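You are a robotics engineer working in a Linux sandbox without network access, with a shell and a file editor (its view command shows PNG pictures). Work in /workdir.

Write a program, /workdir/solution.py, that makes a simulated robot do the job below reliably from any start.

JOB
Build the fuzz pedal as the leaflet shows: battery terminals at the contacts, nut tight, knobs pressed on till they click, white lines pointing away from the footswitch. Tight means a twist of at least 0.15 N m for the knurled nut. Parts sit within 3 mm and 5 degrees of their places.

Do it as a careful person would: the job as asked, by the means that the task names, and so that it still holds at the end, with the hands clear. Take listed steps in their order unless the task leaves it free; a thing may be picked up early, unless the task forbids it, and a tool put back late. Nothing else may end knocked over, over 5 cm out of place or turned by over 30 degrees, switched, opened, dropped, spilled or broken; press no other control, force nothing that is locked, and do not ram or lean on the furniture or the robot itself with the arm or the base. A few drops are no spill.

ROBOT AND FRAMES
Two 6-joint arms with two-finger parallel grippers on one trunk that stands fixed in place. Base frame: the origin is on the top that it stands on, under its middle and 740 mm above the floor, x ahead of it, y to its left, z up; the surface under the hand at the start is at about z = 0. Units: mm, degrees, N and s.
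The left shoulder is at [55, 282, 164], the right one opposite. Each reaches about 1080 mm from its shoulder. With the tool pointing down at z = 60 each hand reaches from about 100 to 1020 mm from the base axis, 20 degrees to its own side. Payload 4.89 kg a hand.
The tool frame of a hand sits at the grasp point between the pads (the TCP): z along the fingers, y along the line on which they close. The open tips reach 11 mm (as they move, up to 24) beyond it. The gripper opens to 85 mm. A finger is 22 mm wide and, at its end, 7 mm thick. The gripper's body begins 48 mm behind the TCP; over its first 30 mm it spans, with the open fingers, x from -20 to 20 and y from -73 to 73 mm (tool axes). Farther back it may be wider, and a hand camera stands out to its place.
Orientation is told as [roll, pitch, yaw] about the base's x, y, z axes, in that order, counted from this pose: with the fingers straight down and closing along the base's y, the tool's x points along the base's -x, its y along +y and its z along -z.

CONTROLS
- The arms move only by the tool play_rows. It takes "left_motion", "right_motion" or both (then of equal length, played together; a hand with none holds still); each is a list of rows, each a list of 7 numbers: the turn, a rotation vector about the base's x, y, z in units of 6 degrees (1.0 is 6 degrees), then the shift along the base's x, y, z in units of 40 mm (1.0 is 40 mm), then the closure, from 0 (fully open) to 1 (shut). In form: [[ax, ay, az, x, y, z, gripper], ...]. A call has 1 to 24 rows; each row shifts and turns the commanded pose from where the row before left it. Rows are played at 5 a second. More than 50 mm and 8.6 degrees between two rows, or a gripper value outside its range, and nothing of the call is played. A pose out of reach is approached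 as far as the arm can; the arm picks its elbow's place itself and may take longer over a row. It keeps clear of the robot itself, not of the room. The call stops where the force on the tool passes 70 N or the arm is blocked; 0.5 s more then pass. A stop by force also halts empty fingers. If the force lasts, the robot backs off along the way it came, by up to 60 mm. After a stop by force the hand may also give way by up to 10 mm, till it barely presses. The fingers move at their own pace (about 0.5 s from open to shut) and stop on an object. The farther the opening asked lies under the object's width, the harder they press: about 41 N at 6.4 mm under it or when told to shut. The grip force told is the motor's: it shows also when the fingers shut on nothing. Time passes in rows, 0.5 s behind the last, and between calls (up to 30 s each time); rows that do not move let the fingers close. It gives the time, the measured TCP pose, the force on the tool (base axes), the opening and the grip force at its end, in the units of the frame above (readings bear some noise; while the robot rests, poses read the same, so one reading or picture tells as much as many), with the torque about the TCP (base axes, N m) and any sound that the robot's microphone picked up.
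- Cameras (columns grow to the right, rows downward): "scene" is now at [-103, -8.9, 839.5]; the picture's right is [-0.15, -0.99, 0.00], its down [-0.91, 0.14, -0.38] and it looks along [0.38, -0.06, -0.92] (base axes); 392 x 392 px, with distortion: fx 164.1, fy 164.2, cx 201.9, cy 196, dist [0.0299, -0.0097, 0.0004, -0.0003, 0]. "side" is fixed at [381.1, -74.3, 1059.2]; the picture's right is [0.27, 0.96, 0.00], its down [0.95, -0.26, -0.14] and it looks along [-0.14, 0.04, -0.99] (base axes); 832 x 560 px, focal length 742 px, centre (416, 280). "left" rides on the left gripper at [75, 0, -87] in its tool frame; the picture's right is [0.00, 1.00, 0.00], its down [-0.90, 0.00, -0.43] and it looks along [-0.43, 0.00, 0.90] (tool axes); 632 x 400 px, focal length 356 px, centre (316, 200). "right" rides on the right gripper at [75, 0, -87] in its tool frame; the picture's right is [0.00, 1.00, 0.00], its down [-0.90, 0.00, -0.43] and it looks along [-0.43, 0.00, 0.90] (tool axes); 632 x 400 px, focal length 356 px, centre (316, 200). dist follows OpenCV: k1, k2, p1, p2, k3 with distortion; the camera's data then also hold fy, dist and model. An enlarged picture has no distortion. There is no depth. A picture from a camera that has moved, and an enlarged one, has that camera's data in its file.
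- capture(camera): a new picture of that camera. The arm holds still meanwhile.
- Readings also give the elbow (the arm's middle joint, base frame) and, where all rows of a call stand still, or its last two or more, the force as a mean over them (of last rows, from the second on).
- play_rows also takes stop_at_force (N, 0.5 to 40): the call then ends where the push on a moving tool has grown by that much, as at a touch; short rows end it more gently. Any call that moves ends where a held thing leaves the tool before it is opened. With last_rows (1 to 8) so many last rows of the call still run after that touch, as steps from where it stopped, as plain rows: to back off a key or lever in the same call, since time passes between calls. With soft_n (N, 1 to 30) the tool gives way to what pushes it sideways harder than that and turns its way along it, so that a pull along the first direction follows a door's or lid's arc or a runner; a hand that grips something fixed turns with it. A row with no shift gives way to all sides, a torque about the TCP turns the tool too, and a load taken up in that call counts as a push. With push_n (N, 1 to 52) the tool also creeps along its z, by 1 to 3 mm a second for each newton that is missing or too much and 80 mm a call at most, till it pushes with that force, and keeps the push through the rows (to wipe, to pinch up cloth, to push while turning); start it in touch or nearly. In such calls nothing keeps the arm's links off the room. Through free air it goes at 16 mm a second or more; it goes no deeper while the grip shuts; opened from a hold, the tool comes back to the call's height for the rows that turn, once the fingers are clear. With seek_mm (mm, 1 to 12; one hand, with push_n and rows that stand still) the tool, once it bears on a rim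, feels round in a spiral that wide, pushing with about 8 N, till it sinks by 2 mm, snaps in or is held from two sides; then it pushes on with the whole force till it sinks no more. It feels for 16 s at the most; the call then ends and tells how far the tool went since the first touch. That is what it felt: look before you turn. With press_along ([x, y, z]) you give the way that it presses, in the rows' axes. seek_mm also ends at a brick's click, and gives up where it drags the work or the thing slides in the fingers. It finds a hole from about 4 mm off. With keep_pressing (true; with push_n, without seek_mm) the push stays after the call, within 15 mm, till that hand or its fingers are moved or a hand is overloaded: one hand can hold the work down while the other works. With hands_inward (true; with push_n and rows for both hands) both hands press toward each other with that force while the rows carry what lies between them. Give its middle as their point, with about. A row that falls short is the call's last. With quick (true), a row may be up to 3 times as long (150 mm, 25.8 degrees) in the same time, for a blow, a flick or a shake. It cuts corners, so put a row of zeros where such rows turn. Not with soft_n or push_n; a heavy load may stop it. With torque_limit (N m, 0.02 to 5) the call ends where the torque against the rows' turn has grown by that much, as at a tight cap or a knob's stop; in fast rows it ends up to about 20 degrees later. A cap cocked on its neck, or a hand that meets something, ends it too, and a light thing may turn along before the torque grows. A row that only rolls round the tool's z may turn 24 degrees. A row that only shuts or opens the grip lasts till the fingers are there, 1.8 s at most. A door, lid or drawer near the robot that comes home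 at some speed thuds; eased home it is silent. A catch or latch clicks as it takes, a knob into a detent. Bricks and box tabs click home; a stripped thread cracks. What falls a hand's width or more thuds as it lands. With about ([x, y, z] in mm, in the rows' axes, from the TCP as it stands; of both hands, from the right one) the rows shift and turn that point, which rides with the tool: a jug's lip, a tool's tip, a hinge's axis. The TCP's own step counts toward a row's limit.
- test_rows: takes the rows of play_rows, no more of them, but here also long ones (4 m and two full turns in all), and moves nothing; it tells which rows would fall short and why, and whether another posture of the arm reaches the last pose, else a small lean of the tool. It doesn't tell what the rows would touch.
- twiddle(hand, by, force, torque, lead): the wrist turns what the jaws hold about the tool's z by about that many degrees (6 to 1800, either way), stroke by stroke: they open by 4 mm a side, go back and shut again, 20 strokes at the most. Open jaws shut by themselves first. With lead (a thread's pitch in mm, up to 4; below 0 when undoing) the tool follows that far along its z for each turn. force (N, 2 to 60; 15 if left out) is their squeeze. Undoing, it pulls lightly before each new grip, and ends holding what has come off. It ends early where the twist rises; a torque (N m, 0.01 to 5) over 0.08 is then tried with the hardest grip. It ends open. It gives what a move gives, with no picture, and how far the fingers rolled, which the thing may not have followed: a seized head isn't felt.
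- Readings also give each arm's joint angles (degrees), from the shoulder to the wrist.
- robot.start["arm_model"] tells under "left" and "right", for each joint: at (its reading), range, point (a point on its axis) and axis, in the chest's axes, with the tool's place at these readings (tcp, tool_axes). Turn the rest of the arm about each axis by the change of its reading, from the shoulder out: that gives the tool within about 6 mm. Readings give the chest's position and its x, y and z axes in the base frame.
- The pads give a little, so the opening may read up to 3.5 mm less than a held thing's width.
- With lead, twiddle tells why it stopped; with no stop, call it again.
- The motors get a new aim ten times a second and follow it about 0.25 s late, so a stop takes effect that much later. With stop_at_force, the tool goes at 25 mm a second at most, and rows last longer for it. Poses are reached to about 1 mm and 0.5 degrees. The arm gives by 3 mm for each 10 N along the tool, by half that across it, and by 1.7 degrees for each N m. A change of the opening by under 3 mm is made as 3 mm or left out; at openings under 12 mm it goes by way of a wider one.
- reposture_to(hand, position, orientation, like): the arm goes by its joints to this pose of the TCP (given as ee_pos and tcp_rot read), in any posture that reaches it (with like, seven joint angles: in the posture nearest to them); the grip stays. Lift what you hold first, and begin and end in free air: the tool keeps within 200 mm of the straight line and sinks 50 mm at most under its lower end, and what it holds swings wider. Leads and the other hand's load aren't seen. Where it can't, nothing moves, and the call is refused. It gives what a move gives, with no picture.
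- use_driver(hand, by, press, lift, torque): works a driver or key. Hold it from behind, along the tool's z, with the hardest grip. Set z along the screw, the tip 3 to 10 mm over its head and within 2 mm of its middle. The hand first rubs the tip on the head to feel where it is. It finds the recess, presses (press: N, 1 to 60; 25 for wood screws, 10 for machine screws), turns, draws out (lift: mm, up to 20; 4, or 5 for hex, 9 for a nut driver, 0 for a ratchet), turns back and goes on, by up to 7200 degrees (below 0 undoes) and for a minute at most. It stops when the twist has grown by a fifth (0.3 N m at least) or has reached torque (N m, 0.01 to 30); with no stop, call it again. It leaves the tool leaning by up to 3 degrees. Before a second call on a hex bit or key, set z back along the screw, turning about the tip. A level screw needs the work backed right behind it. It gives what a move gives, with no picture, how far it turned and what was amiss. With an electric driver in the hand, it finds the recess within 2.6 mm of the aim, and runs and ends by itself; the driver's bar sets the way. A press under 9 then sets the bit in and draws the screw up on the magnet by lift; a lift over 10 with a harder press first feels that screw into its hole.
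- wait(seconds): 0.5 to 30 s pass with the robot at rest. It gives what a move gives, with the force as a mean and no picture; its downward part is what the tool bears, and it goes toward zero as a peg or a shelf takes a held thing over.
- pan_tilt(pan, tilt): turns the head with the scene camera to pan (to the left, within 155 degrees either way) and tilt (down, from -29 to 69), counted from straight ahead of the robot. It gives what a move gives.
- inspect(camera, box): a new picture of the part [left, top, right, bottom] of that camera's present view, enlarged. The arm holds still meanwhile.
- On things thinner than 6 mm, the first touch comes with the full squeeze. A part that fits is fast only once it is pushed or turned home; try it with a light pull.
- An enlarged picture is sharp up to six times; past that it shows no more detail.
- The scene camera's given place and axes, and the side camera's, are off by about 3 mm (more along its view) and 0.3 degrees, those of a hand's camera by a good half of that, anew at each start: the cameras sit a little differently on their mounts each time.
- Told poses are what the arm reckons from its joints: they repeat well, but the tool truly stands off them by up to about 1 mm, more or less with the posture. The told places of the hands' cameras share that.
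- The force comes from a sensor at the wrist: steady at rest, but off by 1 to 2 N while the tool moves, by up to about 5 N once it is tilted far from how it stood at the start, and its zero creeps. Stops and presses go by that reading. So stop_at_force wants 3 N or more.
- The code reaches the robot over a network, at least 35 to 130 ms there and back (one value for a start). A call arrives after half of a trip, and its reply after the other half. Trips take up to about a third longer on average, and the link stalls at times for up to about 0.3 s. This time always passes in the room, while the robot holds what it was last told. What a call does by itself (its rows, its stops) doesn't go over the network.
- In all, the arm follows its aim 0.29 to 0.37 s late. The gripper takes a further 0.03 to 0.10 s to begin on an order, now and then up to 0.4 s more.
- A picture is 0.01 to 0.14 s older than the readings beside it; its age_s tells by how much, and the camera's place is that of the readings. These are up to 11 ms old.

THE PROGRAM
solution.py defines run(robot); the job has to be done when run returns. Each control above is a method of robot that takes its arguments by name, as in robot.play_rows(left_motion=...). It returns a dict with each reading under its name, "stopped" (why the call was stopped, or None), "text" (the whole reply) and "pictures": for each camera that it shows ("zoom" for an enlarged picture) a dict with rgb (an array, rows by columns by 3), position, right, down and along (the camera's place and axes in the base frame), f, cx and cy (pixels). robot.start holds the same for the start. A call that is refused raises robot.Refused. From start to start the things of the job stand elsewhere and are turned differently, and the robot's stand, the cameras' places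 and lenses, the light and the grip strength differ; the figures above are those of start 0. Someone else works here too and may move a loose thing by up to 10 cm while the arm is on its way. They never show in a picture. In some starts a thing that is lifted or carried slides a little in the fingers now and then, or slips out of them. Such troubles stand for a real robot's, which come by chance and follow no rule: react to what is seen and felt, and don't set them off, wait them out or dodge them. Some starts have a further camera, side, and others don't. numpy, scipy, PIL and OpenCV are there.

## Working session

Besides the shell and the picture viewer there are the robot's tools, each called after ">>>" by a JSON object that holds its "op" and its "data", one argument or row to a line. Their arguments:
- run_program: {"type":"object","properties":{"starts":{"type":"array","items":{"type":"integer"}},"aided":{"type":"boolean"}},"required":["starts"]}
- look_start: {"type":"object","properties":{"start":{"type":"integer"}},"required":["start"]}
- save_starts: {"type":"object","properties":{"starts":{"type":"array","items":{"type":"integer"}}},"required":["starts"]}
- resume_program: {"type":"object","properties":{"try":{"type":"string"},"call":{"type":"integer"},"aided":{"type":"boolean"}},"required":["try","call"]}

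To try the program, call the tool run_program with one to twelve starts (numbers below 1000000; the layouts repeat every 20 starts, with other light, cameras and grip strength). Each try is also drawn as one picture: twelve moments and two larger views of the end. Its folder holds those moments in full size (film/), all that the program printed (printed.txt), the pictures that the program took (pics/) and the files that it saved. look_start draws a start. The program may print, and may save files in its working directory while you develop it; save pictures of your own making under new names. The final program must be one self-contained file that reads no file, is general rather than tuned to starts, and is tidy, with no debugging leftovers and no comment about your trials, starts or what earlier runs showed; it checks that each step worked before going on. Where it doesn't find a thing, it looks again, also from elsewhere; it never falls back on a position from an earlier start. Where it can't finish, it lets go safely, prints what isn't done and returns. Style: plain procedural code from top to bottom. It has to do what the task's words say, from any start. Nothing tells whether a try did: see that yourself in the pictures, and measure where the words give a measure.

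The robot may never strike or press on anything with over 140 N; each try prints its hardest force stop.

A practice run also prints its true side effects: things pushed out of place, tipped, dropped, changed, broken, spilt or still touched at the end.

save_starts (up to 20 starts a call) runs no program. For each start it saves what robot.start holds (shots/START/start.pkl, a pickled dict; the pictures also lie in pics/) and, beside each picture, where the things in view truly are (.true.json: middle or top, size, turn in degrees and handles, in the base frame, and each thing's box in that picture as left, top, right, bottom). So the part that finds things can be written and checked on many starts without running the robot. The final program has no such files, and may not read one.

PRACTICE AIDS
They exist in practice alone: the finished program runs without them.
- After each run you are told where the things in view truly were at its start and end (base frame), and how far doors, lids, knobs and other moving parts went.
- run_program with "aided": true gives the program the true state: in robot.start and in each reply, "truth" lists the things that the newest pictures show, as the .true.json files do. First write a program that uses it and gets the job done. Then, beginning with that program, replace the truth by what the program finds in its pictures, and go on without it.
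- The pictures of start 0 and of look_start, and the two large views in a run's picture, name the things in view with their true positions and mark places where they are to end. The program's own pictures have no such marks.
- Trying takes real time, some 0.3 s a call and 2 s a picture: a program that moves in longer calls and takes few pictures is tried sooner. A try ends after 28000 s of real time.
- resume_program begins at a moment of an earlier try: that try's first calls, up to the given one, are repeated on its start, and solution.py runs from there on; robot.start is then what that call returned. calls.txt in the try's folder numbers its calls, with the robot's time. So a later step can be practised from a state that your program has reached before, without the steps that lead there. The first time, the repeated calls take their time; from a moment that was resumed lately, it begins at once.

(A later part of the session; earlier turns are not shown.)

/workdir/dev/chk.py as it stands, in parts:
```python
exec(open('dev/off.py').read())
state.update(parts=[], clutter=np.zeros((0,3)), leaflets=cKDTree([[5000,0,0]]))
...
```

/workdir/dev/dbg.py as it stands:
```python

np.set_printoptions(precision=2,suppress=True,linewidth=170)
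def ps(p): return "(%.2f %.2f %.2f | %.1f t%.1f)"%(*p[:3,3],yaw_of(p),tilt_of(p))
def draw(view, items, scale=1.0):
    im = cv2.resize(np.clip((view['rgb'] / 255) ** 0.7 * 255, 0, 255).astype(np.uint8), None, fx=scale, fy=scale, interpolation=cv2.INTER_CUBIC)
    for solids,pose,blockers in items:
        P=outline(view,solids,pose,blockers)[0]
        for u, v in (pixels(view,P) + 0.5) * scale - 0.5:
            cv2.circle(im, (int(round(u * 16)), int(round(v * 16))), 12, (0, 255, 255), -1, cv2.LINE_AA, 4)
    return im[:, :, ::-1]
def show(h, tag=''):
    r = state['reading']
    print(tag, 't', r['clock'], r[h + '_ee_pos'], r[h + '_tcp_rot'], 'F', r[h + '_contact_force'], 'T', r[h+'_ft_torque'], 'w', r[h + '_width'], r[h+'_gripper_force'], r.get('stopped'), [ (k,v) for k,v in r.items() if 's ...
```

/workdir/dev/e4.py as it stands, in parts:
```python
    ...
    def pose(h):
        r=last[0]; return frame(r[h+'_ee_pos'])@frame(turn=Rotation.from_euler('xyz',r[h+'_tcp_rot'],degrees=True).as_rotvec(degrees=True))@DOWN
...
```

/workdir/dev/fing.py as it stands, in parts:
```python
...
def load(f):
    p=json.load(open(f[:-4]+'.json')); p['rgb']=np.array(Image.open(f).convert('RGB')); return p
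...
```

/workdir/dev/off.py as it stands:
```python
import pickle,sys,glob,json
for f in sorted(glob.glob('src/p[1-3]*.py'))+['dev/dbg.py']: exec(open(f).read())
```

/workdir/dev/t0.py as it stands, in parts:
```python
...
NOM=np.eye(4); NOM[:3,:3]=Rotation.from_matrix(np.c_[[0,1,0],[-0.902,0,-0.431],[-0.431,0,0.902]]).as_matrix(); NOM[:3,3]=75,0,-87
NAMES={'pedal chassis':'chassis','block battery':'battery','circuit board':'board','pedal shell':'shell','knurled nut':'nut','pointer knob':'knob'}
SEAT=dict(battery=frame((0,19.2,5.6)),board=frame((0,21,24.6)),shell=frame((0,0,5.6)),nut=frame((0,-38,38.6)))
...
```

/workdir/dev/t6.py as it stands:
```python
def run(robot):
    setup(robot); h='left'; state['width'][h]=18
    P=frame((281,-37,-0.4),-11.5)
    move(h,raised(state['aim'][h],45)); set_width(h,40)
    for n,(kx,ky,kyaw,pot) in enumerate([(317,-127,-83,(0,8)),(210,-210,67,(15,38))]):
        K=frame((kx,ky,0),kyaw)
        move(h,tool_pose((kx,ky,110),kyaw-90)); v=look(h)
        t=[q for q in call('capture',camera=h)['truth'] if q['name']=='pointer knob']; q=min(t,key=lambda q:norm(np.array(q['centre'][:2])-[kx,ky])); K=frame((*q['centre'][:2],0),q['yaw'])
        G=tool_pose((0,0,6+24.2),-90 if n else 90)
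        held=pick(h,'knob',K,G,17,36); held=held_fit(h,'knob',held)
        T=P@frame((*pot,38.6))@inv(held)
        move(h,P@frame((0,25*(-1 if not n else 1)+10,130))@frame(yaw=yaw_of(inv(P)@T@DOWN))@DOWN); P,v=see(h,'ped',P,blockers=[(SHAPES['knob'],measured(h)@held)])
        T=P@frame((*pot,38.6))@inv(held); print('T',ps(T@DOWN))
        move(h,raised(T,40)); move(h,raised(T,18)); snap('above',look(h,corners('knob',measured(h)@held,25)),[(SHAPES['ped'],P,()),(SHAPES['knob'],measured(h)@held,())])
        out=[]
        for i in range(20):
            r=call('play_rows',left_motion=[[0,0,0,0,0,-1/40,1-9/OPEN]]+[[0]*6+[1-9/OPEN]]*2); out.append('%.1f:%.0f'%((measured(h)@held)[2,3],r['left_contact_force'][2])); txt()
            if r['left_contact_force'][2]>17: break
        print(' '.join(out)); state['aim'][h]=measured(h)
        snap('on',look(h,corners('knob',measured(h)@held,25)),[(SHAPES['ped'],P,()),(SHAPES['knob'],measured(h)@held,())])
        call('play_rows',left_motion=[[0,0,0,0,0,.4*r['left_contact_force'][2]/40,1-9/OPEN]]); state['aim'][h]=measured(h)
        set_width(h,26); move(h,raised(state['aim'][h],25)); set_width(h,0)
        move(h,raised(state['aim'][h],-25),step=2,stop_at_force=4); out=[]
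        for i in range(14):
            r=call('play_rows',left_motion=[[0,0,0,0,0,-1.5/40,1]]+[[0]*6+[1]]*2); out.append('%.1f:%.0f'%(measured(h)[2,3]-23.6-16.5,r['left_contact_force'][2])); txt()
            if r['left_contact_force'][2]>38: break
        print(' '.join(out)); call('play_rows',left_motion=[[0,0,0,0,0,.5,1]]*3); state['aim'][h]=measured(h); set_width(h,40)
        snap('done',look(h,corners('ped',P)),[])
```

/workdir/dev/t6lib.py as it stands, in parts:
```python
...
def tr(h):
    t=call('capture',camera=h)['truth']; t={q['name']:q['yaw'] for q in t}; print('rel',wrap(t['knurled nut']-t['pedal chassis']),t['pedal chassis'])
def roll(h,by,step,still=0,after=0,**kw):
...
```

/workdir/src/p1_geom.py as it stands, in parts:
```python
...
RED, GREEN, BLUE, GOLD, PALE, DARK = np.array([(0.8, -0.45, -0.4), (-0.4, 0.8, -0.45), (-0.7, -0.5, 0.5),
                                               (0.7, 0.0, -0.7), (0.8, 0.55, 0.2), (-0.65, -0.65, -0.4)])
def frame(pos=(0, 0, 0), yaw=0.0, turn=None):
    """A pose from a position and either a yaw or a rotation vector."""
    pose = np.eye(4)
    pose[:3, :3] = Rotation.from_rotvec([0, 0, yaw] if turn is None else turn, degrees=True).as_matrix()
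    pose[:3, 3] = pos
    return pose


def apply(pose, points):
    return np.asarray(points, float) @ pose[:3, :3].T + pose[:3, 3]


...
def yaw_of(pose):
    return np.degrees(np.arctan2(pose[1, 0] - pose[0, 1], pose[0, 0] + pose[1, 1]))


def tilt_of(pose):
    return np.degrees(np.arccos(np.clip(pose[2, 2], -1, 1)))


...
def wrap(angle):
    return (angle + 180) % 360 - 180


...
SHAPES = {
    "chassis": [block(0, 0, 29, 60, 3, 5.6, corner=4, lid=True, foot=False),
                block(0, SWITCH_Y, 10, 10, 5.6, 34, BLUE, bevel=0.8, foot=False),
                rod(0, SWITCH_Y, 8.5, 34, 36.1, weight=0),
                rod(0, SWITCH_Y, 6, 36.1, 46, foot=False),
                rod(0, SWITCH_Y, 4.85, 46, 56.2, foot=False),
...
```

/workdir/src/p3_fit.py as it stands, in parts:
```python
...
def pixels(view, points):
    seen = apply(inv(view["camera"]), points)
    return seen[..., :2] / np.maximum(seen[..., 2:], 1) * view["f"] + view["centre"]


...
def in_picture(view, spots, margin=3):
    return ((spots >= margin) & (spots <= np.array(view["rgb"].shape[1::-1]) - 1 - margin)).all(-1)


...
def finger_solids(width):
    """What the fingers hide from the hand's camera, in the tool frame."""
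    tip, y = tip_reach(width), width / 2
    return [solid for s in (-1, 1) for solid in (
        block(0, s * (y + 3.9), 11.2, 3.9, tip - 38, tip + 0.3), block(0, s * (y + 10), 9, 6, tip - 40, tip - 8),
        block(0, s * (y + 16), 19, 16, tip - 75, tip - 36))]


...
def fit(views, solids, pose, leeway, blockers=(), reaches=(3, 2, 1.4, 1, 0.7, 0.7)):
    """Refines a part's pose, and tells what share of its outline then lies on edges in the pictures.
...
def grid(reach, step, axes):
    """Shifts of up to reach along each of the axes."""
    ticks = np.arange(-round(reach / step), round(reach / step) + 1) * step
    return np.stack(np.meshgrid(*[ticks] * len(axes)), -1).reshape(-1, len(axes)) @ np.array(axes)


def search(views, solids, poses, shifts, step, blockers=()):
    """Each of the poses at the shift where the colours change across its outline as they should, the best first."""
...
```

View /workdir/pics/sv_a.png

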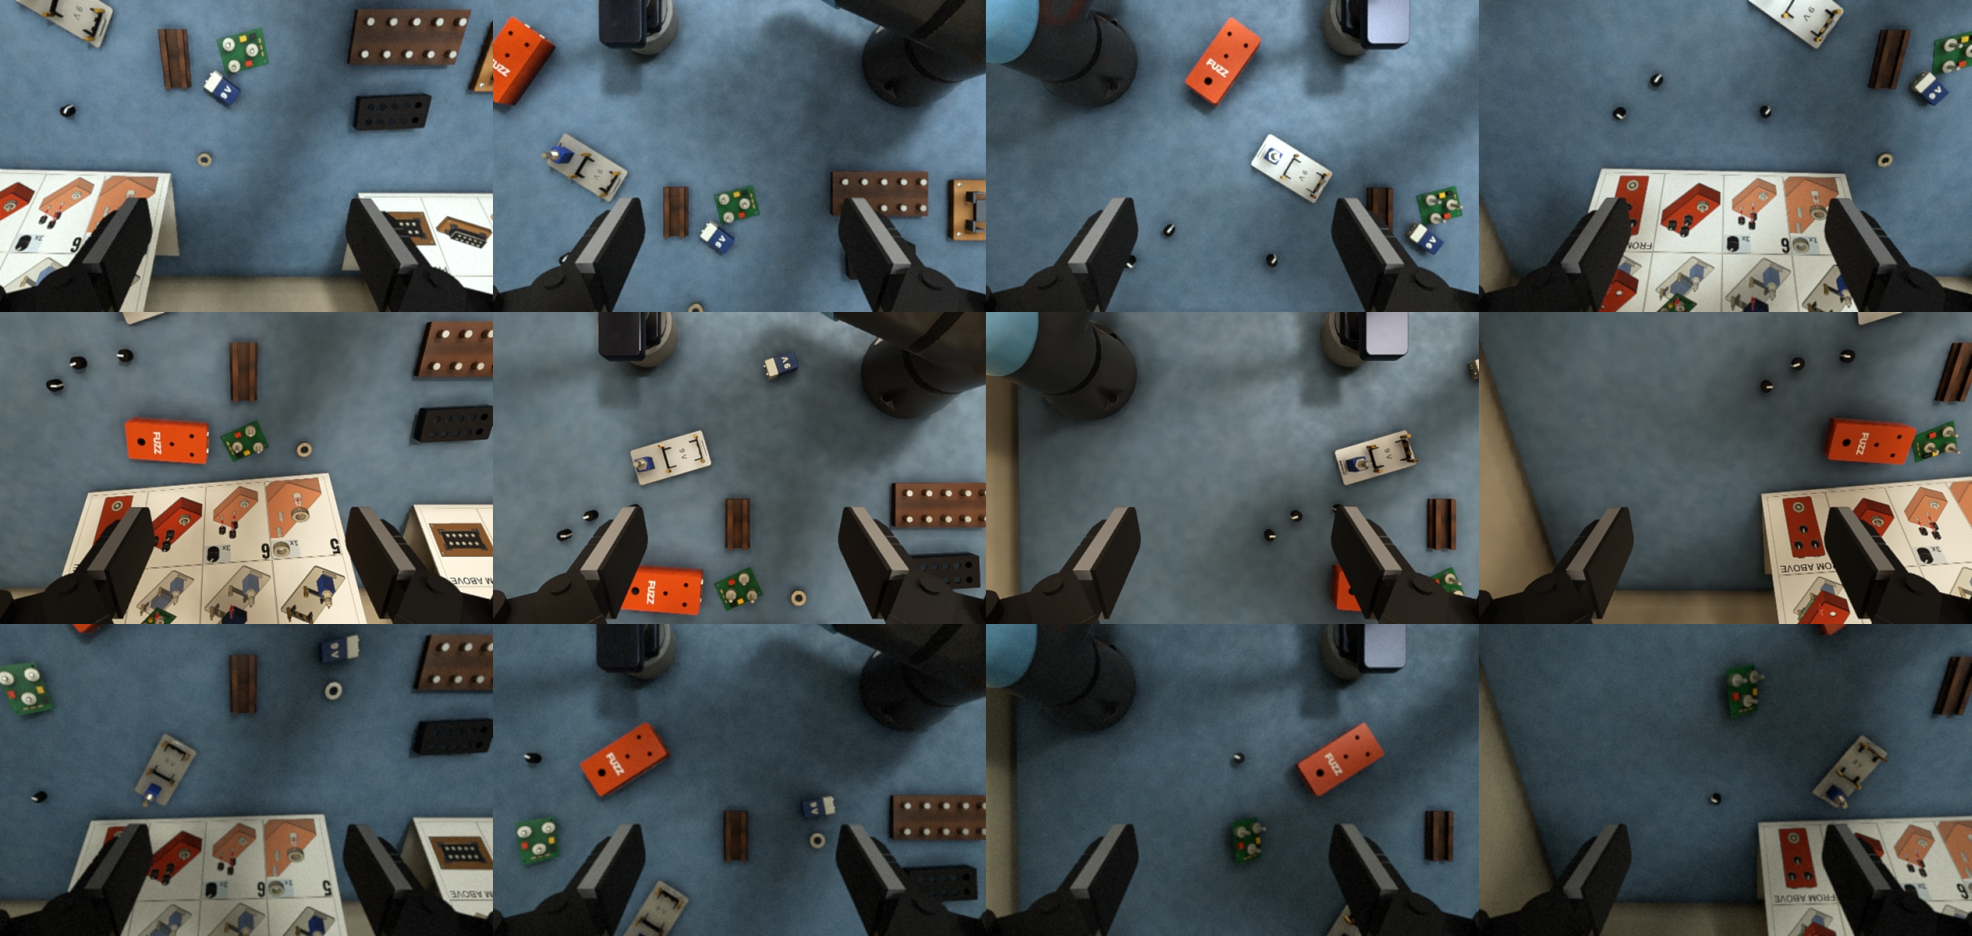

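View /workdir/pics/sv_c.png

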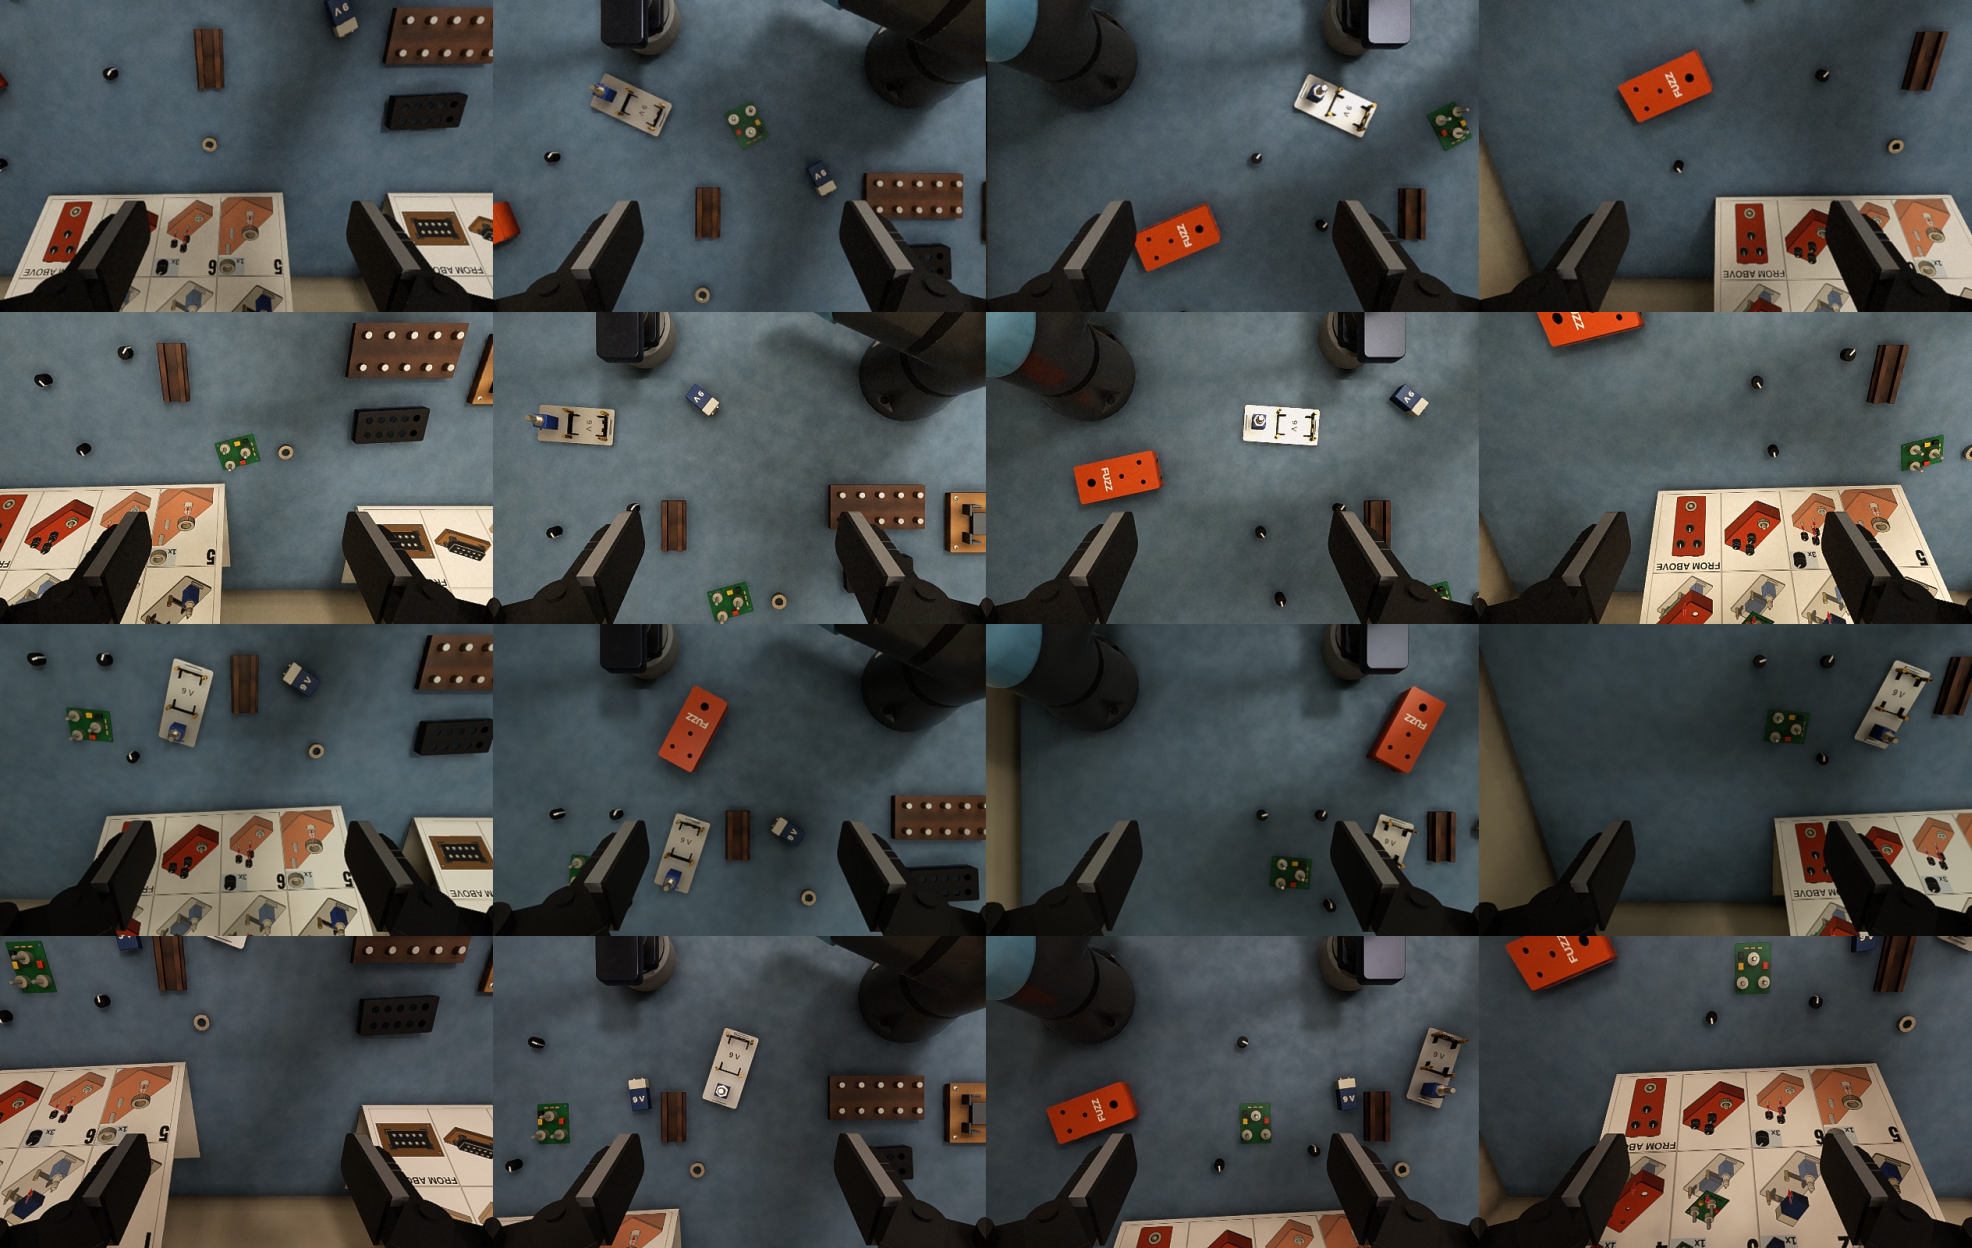

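```bash
cd /workdir
cat > dev/data.py <<'E'
exec(open('dev/off.py').read())
import os,time
from PIL import Image
for f in sorted(glob.glob('src/p[4-9]*.py')): exec(open(f).read())
NOM=np.eye(4); NOM[:3,:3]=Rotation.from_matrix(np.c_[[0,1,0],[-0.902,0,-0.431],[-0.431,0,0.902]]).as_matrix(); NOM[:3,3]=75,0,-87
NAMES={'pedal chassis':'chassis','block battery':'battery','circuit board':'board','pedal shell':'shell','knurled nut':'nut','pointer knob':'knob'}
def retone(v):
    v['rgb']=v['rgb'].astype(np.float32); v['tone']=cv2.GaussianBlur(np.sqrt(v['rgb']+4),(0,0),1.0); return v
def views_of(L):
    if L>=10: return [retone(pickle.load(open(f'runs/014_start{L+20}/sv{i}.pkl','rb'))) for i in range(4)]
    out=[]
    for f in sorted(glob.glob(f'runs/007_start{L+20}/pics/*_left.png'))[1:]:
        p=json.load(open(f[:-4]+'.json')); cam=np.eye(4); cam[:3,:3]=Rotation.from_matrix(np.c_[p['right'],p['down'],p['along']]).as_matrix(); cam[:3,3]=p['position']
        out.append(retone(dict(tool=cam@inv(NOM),camera=cam,width=85.2,f=p['f'],rgb=np.array(Image.open(f).convert('RGB')),centre=np.array([p['cx'],p['cy']])-.5)))
    return out
def truth_of(L):
    out=[]
    for f in glob.glob(f'shots/{L}/pics/*.true.json'):
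        for q in json.load(open(f)):
            if isinstance(q,dict) and 'centre' in q and not any(o['name']==q['name'] and norm(np.subtract(o['centre'],q['centre']))<2 for o in out): out.append(q)
    return out
E
cat > /tmp/a.py <<'E'
exec(open('dev/data.py').read())
for L in range(20):
    t=truth_of(L)
    print(L,' '.join('%s(%d,%d,%d|%d%s)'%(NAMES.get(q['name'],q['name'][-4:])[:4],*q['centre'],q['yaw'],'t%d'%q['tilt'] if q.get('tilt',0)>2 else '') for q in sorted(t,key=lambda q:q['name']) if q['name'] in NAMES or q['name'] in('pedal leaflet','board rest')))
print([v['camera'][:3,3] for v in views_of(0)],[v['camera'][:3,3] for v in views_of(10)])
E
python3 /tmp/a.py
```

```text
0 
1 
2 
3 
4 
5 
6 
7 
8 
9 
10 
11 
12 
13 
14 
15 
16 
17 
18 
19 
[array([254.8, 149.6, 428.3]), array([209.1, 149.3, 452.6]), array([ 209.2, -191.4,  452.3]), array([ 255. , -190. ,  429.3])] [array([255.52, 149.09, 423.77]), array([207.98, 149.04, 448.11]), array([ 207.85, -191.61,  447.42]), array([ 255.81, -190.73,  424.53])]
```

```bash
cd /workdir && ls shots/0/pics; head -c 900 shots/0/pics/000_scene.true.json
```

```text
000_left.json
000_left.png
000_left.true.json
000_right.json
000_right.png
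000_right.true.json
000_scene.json
000_scene.png
000_scene.true.json
000_side.json
000_side.png
000_side.true.json
{"time_s": 0.0, "things": [{"name": "pedal chassis", "centre": [277.0, -37.0, 29.0], "size": [58.0, 120.0, 58.0], "yaw": -11.0, "tilt": 0, "foot_top_z": [0.0, 58.0], "box": [185, 186, 208, 197]}, {"name": "block battery", "centre": [227.0, 186.0, 9.0], "size": [26.0, 51.0, 18.0], "yaw": 108.0, "tilt": 0, "foot_top_z": [0.0, 18.0], "box": [152, 200, 160, 211]}, {"name": "circuit board", "centre": [384.0, 74.0, 15.0], "size": [50.0, 66.0, 29.0], "yaw": -56.0, "tilt": 0, "foot_top_z": [0.0, 29.0], "box": [168, 172, 182, 184]}, {"name": "pedal shell", "centre": [137.0, 34.0, 16.0], "size": [58.0, 120.0, 33.0], "yaw": -29.0, "tilt": 0, "foot_top_z": [0.0, 33.0], "box": [174, 208, 199, 225]}, {"name": "knurled nut", "centre": [404.0, 171.0, 5.0], "size": [24.0, 24.0, 9.0], "yaw": 60.0, "tilt": 0, "foot_top_z": [0.0, 9.0]}, {"name": "pointer knob", "centre": [108.0, -238.0, 8.0], "size": [17.0,
```

```bash
cd /workdir && sed -i "s/for q in json.load(open(f)):/for q in json.load(open(f))['things']:/" dev/data.py && python3 /tmp/a.py
```

```text
0 batt(227,186,9|108) boar(384,74,15|-56) nut(404,171,5|60) chas(277,-37,29|-11) flet(564,-8,133|-89) shel(137,34,16|-29) knob(108,-238,8|43) knob(210,-210,8|67) knob(317,-127,8|-83)
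1 batt(161,146,9|-68) boar(327,163,15|-133) nut(417,37,5|-118) chas(217,-62,29|-146) flet(624,-132,133|-89) shel(415,-75,16|-29) knob(196,-315,8|-154) knob(417,-223,8|58) knob(234,-170,8|164)
2 batt(333,178,9|-79) boar(220,-89,22|131t14) nut(357,55,5|7) chas(449,113,29|-160) flet(631,-75,133|-89) shel(362,-332,16|-169) knob(223,-352,8|-62) knob(248,-223,8|22) knob(301,-185,8|-15)
3 batt(159,101,9|-52) boar(411,224,15|-88) nut(220,300,5|92) chas(415,-68,29|-79) flet(627,20,133|-90) shel(178,-135,16|-95) knob(267,-121,8|-106) knob(300,-77,8|-11) knob(519,-224,8|143)
4 batt(289,192,9|141) rest(303,95,8|-90) boar(376,-139,15|3) nut(366,251,5|-110) chas(187,-138,29|135) flet(635,-14,133|-90) shel(375,-9,16|151) knob(290,-207,8|-133) knob(403,-332,8|-94) knob(334,-218,8|-35)
5 batt(159,210,9|-139) rest(231,132,8|-79) boar(217,97,26|-27t17) nut(328,152,5|150) chas(181,0,29|84) flet(608,-36,133|-88) shel(329,-107,16|-125) knob(153,-112,8|52) knob(206,-311,8|178) knob(309,-324,8|180)
6 batt(167,99,9|-157) rest(373,56,8|-114) boar(358,91,26|157t23) nut(381,182,5|10) chas(362,-55,29|-116) flet(554,64,133|-88) shel(168,-145,16|-53) knob(363,-313,8|92) knob(360,-186,8|75) knob(441,-209,8|-166)
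7 batt(201,165,9|-49) rest(303,45,8|-90) boar(421,210,15|64) nut(340,-23,5|92) chas(393,-126,29|-78) flet(596,-15,133|-94) shel(242,-63,16|100) knob(151,-294,8|-23) knob(266,-223,8|-3) knob(373,-254,8|132)
8 batt(251,149,9|-17) rest(203,45,8|-90) boar(103,93,15|-163) nut(326,1,5|97) chas(257,-87,29|57) flet(514,-32,133|-94) shel(6,-125,16|-120) knob(194,-185,8|64) knob(109,-108,8|174) knob(252,-198,8|23)
9 batt(275,245,9|103) rest(303,145,8|-90) boar(160,-130,15|16) nut(513,234,5|-105) chas(149,-253,29|-88) flet(578,-19,133|-97) shel(320,27,16|-170) knob(276,-85,8|-110) knob(312,-206,8|15) knob(414,-95,8|84)
10 batt(342,112,9|143) rest(303,45,8|-90) boar(293,143,15|-166) nut(463,78,5|-19) chas(232,-97,29|-32) flet(583,-195,133|-91) shel(69,-206,16|55) knob(382,-356,8|-40) knob(331,-293,8|50) knob(379,-129,8|54)
11 batt(51,213,9|-162) boar(411,146,15|25) nut(422,243,5|-66) chas(197,38,29|16) flet(581,88,133|-85) shel(402,28,16|-5) knob(320,-133,8|1) knob(289,-90,8|-162) knob(280,-21,8|173)
12 batt(256,276,9|11) rest(303,145,8|-90) boar(307,-158,26|97t34) nut(310,276,5|-124) chas(441,14,29|58) flet(627,82,133|-88) shel(182,-25,16|32) knob(179,-178,8|157) knob(488,-206,8|156)
13 batt(117,175,9|-124) boar(294,326,15|-178) nut(271,220,5|-8) chas(228,43,29|64) flet(533,27,133|-91) shel(119,-103,16|-71) knob(226,-124,8|126) knob(183,-177,8|-87) knob(130,-224,8|59)
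14 batt(294,185,9|136) boar(252,-17,22|29t14) nut(319,85,5|-150) chas(348,-74,29|178) flet(533,34,133|-94) shel(429,-289,16|91) knob(105,-55,8|-29) knob(260,-101,8|37) knob(385,-192,8|-87)
15 batt(225,276,9|-169) rest(253,95,8|-90) boar(316,171,15|-13) nut(293,22,5|-170) chas(157,-196,29|2) flet(549,-23,133|-97) shel(343,-159,16|108) knob(233,-174,8|170) knob(219,-218,8|-109) knob(272,-312,8|9)
16 batt(247,274,9|-62) rest(303,95,8|-90) boar(163,157,15|117) nut(435,88,5|-9) chas(132,-28,29|-25) flet(629,4,133|-89) shel(337,-276,16|-157) knob(322,-50,8|49) knob(216,-154,8|52) knob(471,-270,8|-57)
17 batt(105,94,9|-39) rest(303,45,8|-90) boar(428,136,15|-165) nut(425,214,5|95) chas(142,-110,29|-4) flet(586,-94,133|-88) shel(224,-363,16|12) knob(276,-18,8|51) knob(312,-144,8|-55) knob(420,-113,8|-75)
18 batt(295,225,9|148) rest(303,145,8|-90) boar(364,-97,15|175) nut(403,260,5|-45) chas(333,55,29|72) flet(614,111,133|-87) shel(136,77,16|-118) knob(269,-145,8|17) knob(269,-50,8|62) knob(414,-36,8|98)
19 batt(216,-7,9|97) boar(264,-151,15|-88) nut(339,84,5|107) chas(176,137,29|72) flet(508,-152,133|-87) shel(244,-403,16|-160) knob(134,-172,8|-24) knob(329,-210,8|-83) knob(308,-58,8|94)
[array([254.8, 149.6, 428.3]), array([209.1, 149.3, 452.6]), array([ 209.2, -191.4,  452.3]), array([ 255. , -190. ,  429.3])] [array([255.52, 149.09, 423.77]), array([207.98, 149.04, 448.11]), array([ 207.85, -191.61,  447.42]), array([ 255.81, -190.73,  424.53])]
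```

```bash
cd /workdir && cat > src/p4_find.py <<'E'


# ---------------------------------------------------------------------------------------------
# Finding the parts and the obstacles
# ---------------------------------------------------------------------------------------------

CELL = 3.0
CELLS = np.stack(np.meshgrid(np.arange(-90, 660, CELL), np.arange(-510, 510, CELL), indexing="ij"), -1)
LEVEL = np.eye(3)[:2]

# The patch of colour that gives a part away: its tint, radius, height, and how far from the middle it may be.
PATCHES = {"shell": (RED, 24, 33, 24), "board": (GREEN, 20, 8, 18), "chassis": (PALE, 24, 6, 40),
           "battery": (PALE, 8, 17, 26), "nut": (PALE, 10, 9, 8), "knob": (DARK, 8, 12, 8)}


def on_cells(height):
    return np.dstack([CELLS, np.full(CELLS.shape[:2], float(height))])


def covered(view, solids, pose, margin):
    """The pixels that these solids cover."""
    mask = np.zeros(view["rgb"].shape[:2], np.uint8)
    signs = grid(1, 1, np.eye(3))
    for s in solids:
        points = apply(pose, s["mid"] + signs * (s["half"] + margin))
        points = points[apply(inv(view["camera"]), points)[:, 2] > 5]
        if len(points) > 2:
            cv2.fillConvexPoly(mask, cv2.convexHull(pixels(view, points).astype(np.int32)), 1)
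    return mask > 0


def laid_flat(view, image, height):
    """An image of this view laid over the cells at that height; what it does not show is zero."""
    spots = pixels(view, on_cells(height)).astype(np.float32)
    return cv2.remap(image.astype(np.float32), spots, None, cv2.INTER_LINEAR)


def open_sight(view, known):
    """The pixels that show neither the fingers nor one of the known parts."""
    masks = [covered(view, part["solids"], part["pose"], 2) for part in known]
    return ~np.any([covered(view, finger_solids(view["width"]), view["tool"], 2), *masks], axis=0)


def patches(views, name, known):
    """The places at which the part's patch of colour stands out in all views of them, the plainest first."""
    tint, radius, height, _ = PATCHES[name]
    response = np.full(CELLS.shape[:2], np.inf)
    for view in views:
        seen = (laid_flat(view, open_sight(view, known), height) > 0.99).astype(np.float32)
        colour = laid_flat(view, view["tone"] @ tint, height) * seen
        (core, core_seen), (ring, ring_seen) = ([cv2.GaussianBlur(image, (0, 0), size * radius / CELL) for image in (colour, seen)]
                                                for size in (0.6, 1.5))
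        contrast = core / (core_seen + 1e-6) - ring / (ring_seen + 1e-6)
        response = np.where(core_seen > 0.8, np.minimum(response, contrast), response)
    response[np.isinf(response)] = 0
    window = np.ones((int(radius / CELL) * 2 + 3,) * 2, np.uint8)
    peaks = (response >= cv2.dilate(response, window)) & (response > 0.1)
    return on_cells(height)[peaks][np.argsort(-response[peaks])]


def best_view(views, points, known):
    """The view that shows most of these points, and of equal ones the one most nearly from above."""
    def merit(view):
        spots = pixels(view, points)
        spots = spots[in_picture(view, spots)].astype(int)
        shown = open_sight(view, known)[spots[:, 1], spots[:, 0]].sum() / len(points)
        return shown - norm(view["camera"][:2, 3] - points.mean(0)[:2]) / 3000

    return max(views, key=merit)


def lie_of(view, name, pose, reach, blockers=()):
    """How the part lies near that pose, whichever way it is turned: the score of its outline, and its pose."""
    solids = SHAPES[name]
    size = max(s["half"][:2].max() for s in solids)
    step = float(np.clip(size / 12, 1.2, 4))
    plain = [s for s in solids if s["half"].max() > size / 9]
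    yaws = [0] if name == "nut" else np.arange(0, 360, 12)
    found = search([view], plain, [pose @ frame(yaw=yaw) for yaw in yaws], grid(reach, step, LEVEL), step, blockers)[:3]
    if name == "board" and found[0][0] < 0.6:
        leans = [frame((0, 0, 0.55 * tilt), turn=tilt * frame(yaw=way)[:3, 0]) for tilt in (14, 28) for way in range(0, 360, 45)]
        found += search([view], plain, [p @ lean for _, p in found for lean in leans], grid(9, step, LEVEL), step, blockers)[:3]
    fitted = [fit([view], solids, p, leeway_of(name, p), blockers, (2 * step, 1.5 * step, step, step))[0] for _, p in found]
    return search([view], solids, fitted, np.zeros((1, 3)), 1.2, blockers)[0]


def leeway_of(name, pose):
    """How a loose part may lie otherwise than thought: only the board may rest on something else."""
    return (6, 6, 3, 8, 8, 8) if name == "board" else (6, 6, 0.5, 0.3, 0.3, 8)


def spot(views, name, known, count):
    """Up to count likely poses of parts of that name, each with its score."""
    reach = PATCHES[name][3]
    blockers = [(part["solids"], part["pose"]) for part in known]
    found = []
    for place in patches(views, name, known)[:count + 7]:
        view = best_view(views, place + grid(reach + 8, (reach + 8) / 3, LEVEL), known)
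        found.append(lie_of(view, name, frame((*place[:2], 0)), reach, blockers))
    return found
E
cat > /tmp/a.py <<'E'
exec(open('dev/data.py').read())
def tpose(q,name):
    return np.array(q['centre'][:2]),q['yaw']
for L in map(int,sys.argv[1:]):
    V=views_of(L); T=[q for q in truth_of(L) if q['name'] in NAMES]; known=[]
    for name in PATCHES:
        t0=time.time(); n=3 if name=='knob' else 1
        F=spot(V,name,known,n); s=''
        for sc,p in F:
            d=[(norm(np.array(q['centre'][:2])-apply(p,(0,0,14 if name=='board' else 0))[:2]),wrap(yaw_of(p)-q['yaw'])) for q in T if NAMES[q['name']]==name]; d=min(d)
            s+=' [%.2f %.0fmm %.0f t%.0f]'%(sc,*d,tilt_of(p)) if d[0]<12 else ' %.2f'%sc
        for sc,p in sorted(F,key=lambda f:-f[0])[:n]: known.append(dict(solids=SHAPES[name],pose=p))
        print(L,name,'%.1fs'%(time.time()-t0),s)
E
python3 /tmp/a.py 0 12 5
```

```text
0 shell 1.2s  [0.74 2mm 0 t0] 0.20 0.51 0.30 0.18 0.17 0.13 0.20
0 board 6.3s  [0.61 2mm 1 t1] 0.19 0.18 0.20 0.33 0.17 0.21 0.35
0 chassis 5.4s  0.13 0.13 0.12 0.16 0.11 0.18 0.10 0.12
0 battery 4.7s  [0.49 4mm -23 t0] 0.39 0.50 0.55 0.33 0.33 0.43 0.39
0 nut 0.3s  0.32 0.39 0.22 0.34 0.16 0.23 0.30 0.36
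0 knob 2.0s  0.71 0.64 0.60 0.55 0.87 0.36 [0.82 1mm 8 t0] 0.55 0.42 0.33
12 shell 1.2s  [0.68 1mm 0 t1] 0.23 0.33 0.27 0.14 0.07 0.10 0.19
12 board 6.5s  [0.47 5mm -1 t3] 0.25 0.14 0.26 0.13 0.22 0.17 0.20
12 chassis 5.5s  0.26 0.21 0.10 0.24 0.16 0.09 0.13 0.17
12 battery 4.9s  [0.51 2mm -0 t0] 0.39 0.49 0.48 0.35 0.44 0.31 0.33
12 nut 0.4s  0.37 0.37 0.31 0.16 0.17 0.20 0.21 0.24
12 knob 2.2s  0.33 0.36 0.28 0.37 0.54 0.45 0.31 0.62 0.44 0.38
5 shell 1.2s  [0.86 2mm -0 t0] 0.30 0.47 0.21 0.12 0.24 0.11 0.13
5 board 6.7s  [0.53 3mm 0 t11] 0.20 0.20 0.21 0.13 0.25 0.23 0.23
5 chassis 5.4s  0.18 0.16 0.14 0.09 0.15 0.18 0.08 [0.80 3mm -0 t1]
5 battery 4.6s  [0.45 11mm 22 t0] 0.36 0.42 0.65 0.40 0.46 0.32 0.35
5 nut 0.3s  0.35 0.20 0.40 0.18 0.29 0.32 0.28 0.38
5 knob 2.0s  0.56 0.86 0.42 [0.80 3mm -7 t0] 0.32 0.64 0.26 0.26 [0.76 1mm -14 t0] 0.38
```

```bash
cd /workdir && cat > /tmp/b.py <<'E'
exec(open('dev/data.py').read())
def bench_pixels(view,known=()):
    sight=open_sight(view,known)
    logs=np.log(view['tone'])*2
    blue=logs[...,2]-logs[...,0]; light=logs.mean(2)
    smooth=norm(cv2.morphologyEx(view['tone'],cv2.MORPH_GRADIENT,np.ones((5,5))),axis=2)
    ref=sight&(blue>np.percentile(blue[sight],50))
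    return blue-np.median(blue[ref]),light-np.median(light[ref]),smooth,np.median(blue[ref])
rows=[]
for L in map(int,sys.argv[1:]):
    v=views_of(L)[0]
    b,l,s,m=bench_pixels(v); print(L,m)
    f=lambda a,lo,hi:cv2.applyColorMap((np.clip((a-lo)/(hi-lo),0,1)*255).astype(np.uint8),cv2.COLORMAP_JET)
    rows.append(np.hstack([v['rgb'][:,:,::-1].astype(np.uint8),f(b,-1,0.2),f(l,-1.2,1.2),f(s,0,3)]))
cv2.imwrite('pics/b.png',cv2.resize(np.vstack(rows),None,fx=.7,fy=.7,interpolation=cv2.INTER_AREA))
E
python3 /tmp/b.py 10 11 12 17 19
```

```text
10 0.38640165
11 0.19242668
12 0.38823986
17 0.16117716
19 0.18451786
```

View /workdir/pics/b.png

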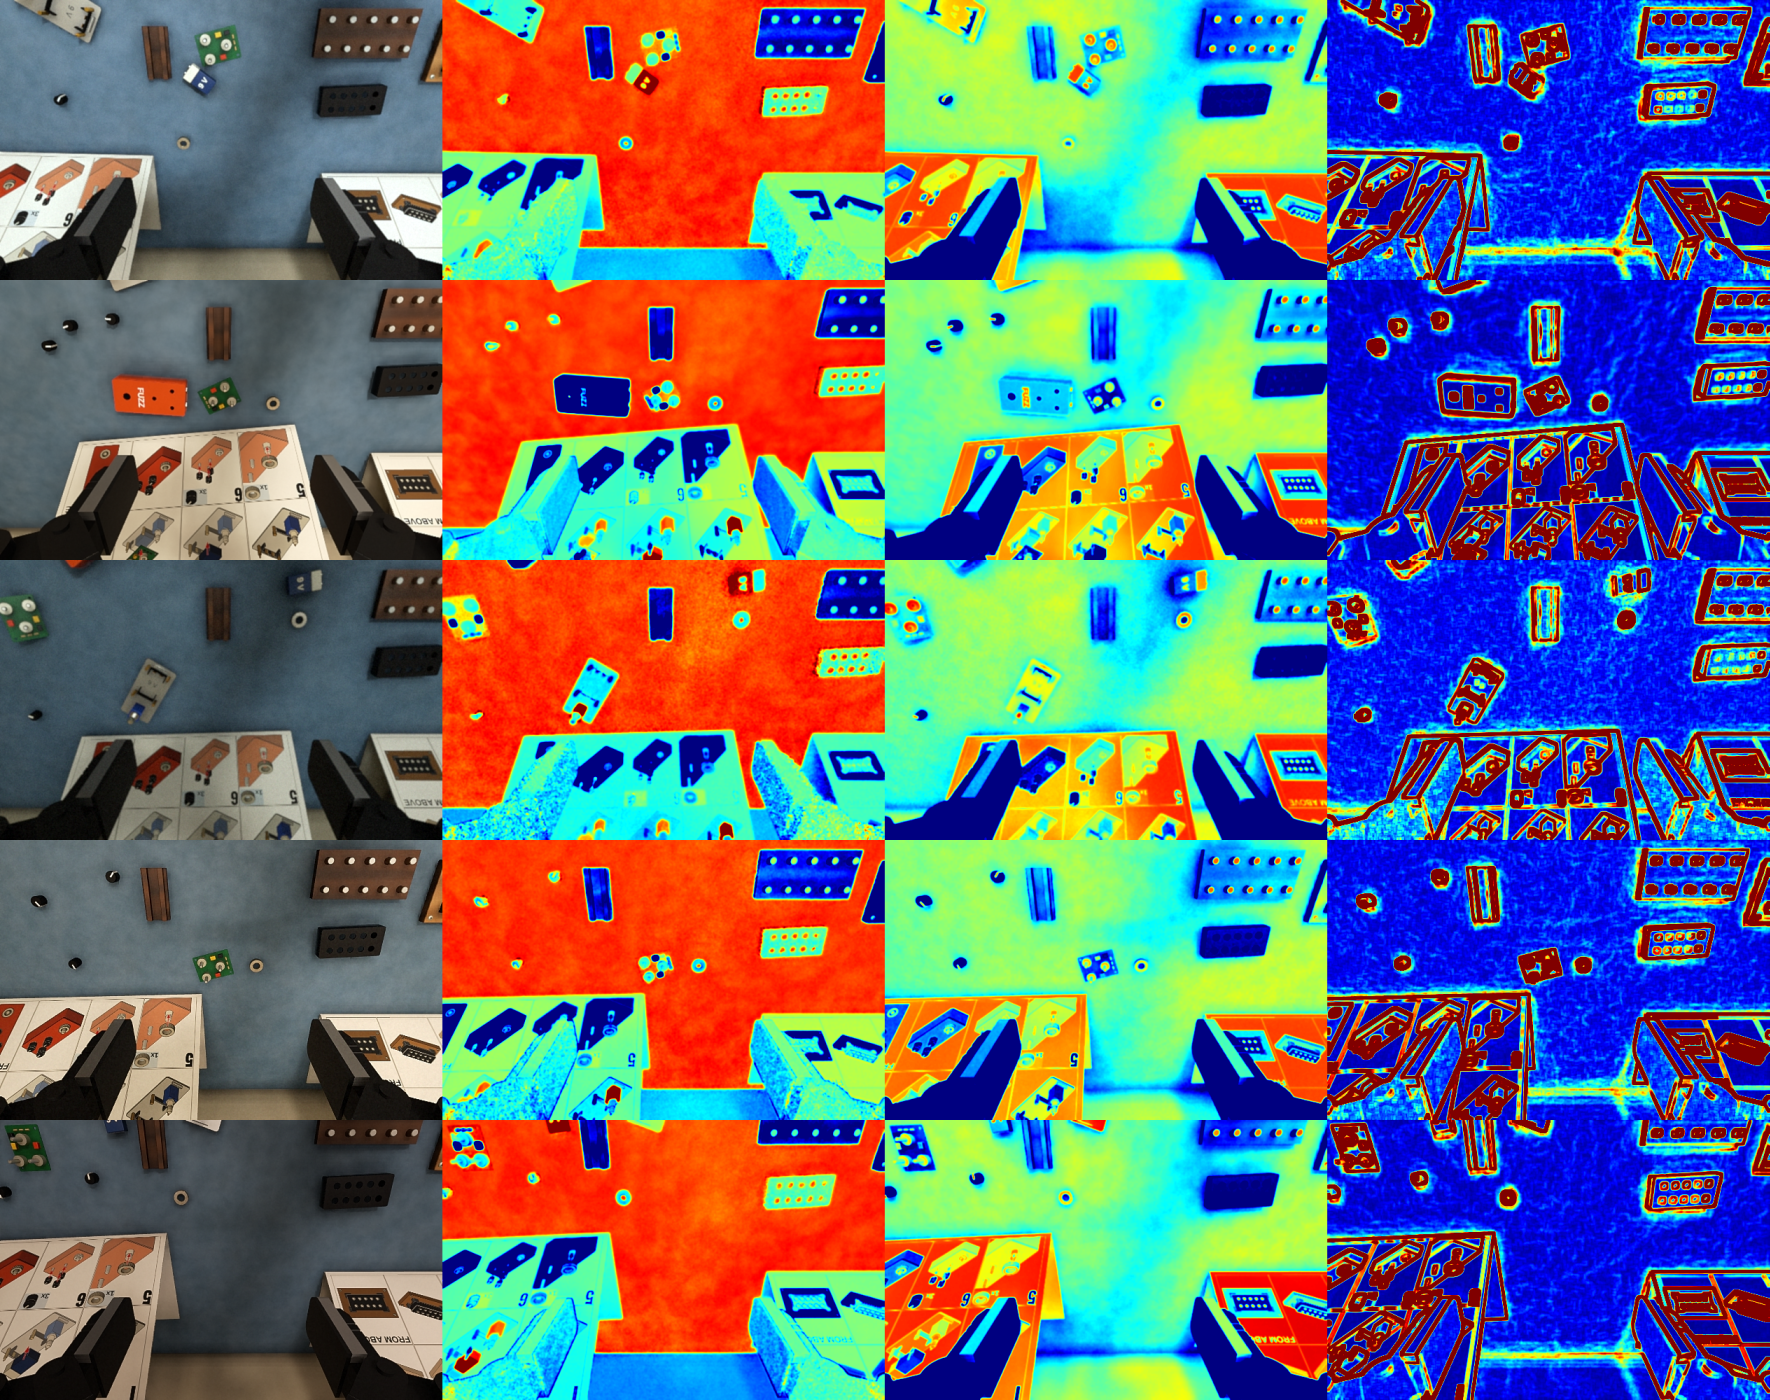

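```bash
cd /workdir && python3 - <<'E'
s=open('src/p4_find.py').read()
s=s.replace('''def patches(views, name, known):
    """The places at which the part's patch of colour stands out in all views of them, the plainest first."""''','''def bare_cells(views, known=()):
    """The cells in which some view shows the bare bench, or one of the known parts."""
    bare = np.zeros(CELLS.shape[:2], bool)
    for view in views:
        sight = open_sight(view, ())
        blue = 2 * np.log(view["tone"][..., 2] / view["tone"][..., 0])
        bench = (blue > np.percentile(blue[sight], 80) - 0.25) & sight
        bench = cv2.morphologyEx(bench.astype(np.uint8), cv2.MORPH_OPEN, np.ones((3, 3))) > 0
        bare |= laid_flat(view, bench | (sight & ~open_sight(view, known)), 0) > 0.5
    return bare


def open_cells(bare):
    """The stretch of open bench, with the small things on it, but without the leaflets and the robot."""
    _, labels, stats, _ = cv2.connectedComponentsWithStats(bare.astype(np.uint8))
    bench = bare & (stats[labels, cv2.CC_STAT_AREA] > 8000 / CELL ** 2)
    near = cv2.distanceTransform((~bench).astype(np.uint8), cv2.DIST_L2, 5) * CELL < 60
    return cv2.distanceTransform(near.astype(np.uint8), cv2.DIST_L2, 5) * CELL > 59


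def patches(views, name, known, yard):
    """The places at which the part's patch of colour stands out in all views of them, the plainest first."""''')
s=s.replace("seen = (laid_flat(view, open_sight(view, known), height) > 0.99).astype(np.float32)","seen = (yard & (laid_flat(view, open_sight(view, known), height) > 0.99)).astype(np.float32)")
s=s.replace("def spot(views, name, known, count):","def spot(views, name, known, count, yard):").replace("patches(views, name, known)[:count + 7]","patches(views, name, known, yard)[:count + 4]")
open('src/p4_find.py','w').write(s)
E
cat > /tmp/a.py <<'E'
exec(open('dev/data.py').read())
ims=[]
for L in map(int,sys.argv[1:]):
    V=views_of(L); T=[q for q in truth_of(L) if q['name'] in NAMES]; known=[]
    bare=bare_cells(V); yard=open_cells(bare)
    ims.append((np.dstack([bare,yard,yard])*200).astype(np.uint8)[::-1,::-1])
cv2.imwrite('pics/b.png',np.vstack([np.hstack(ims[i:i+5]) for i in range(0,20,5)]))
E
python3 /tmp/a.py $(seq 0 19)
```

```text
(no output)
```

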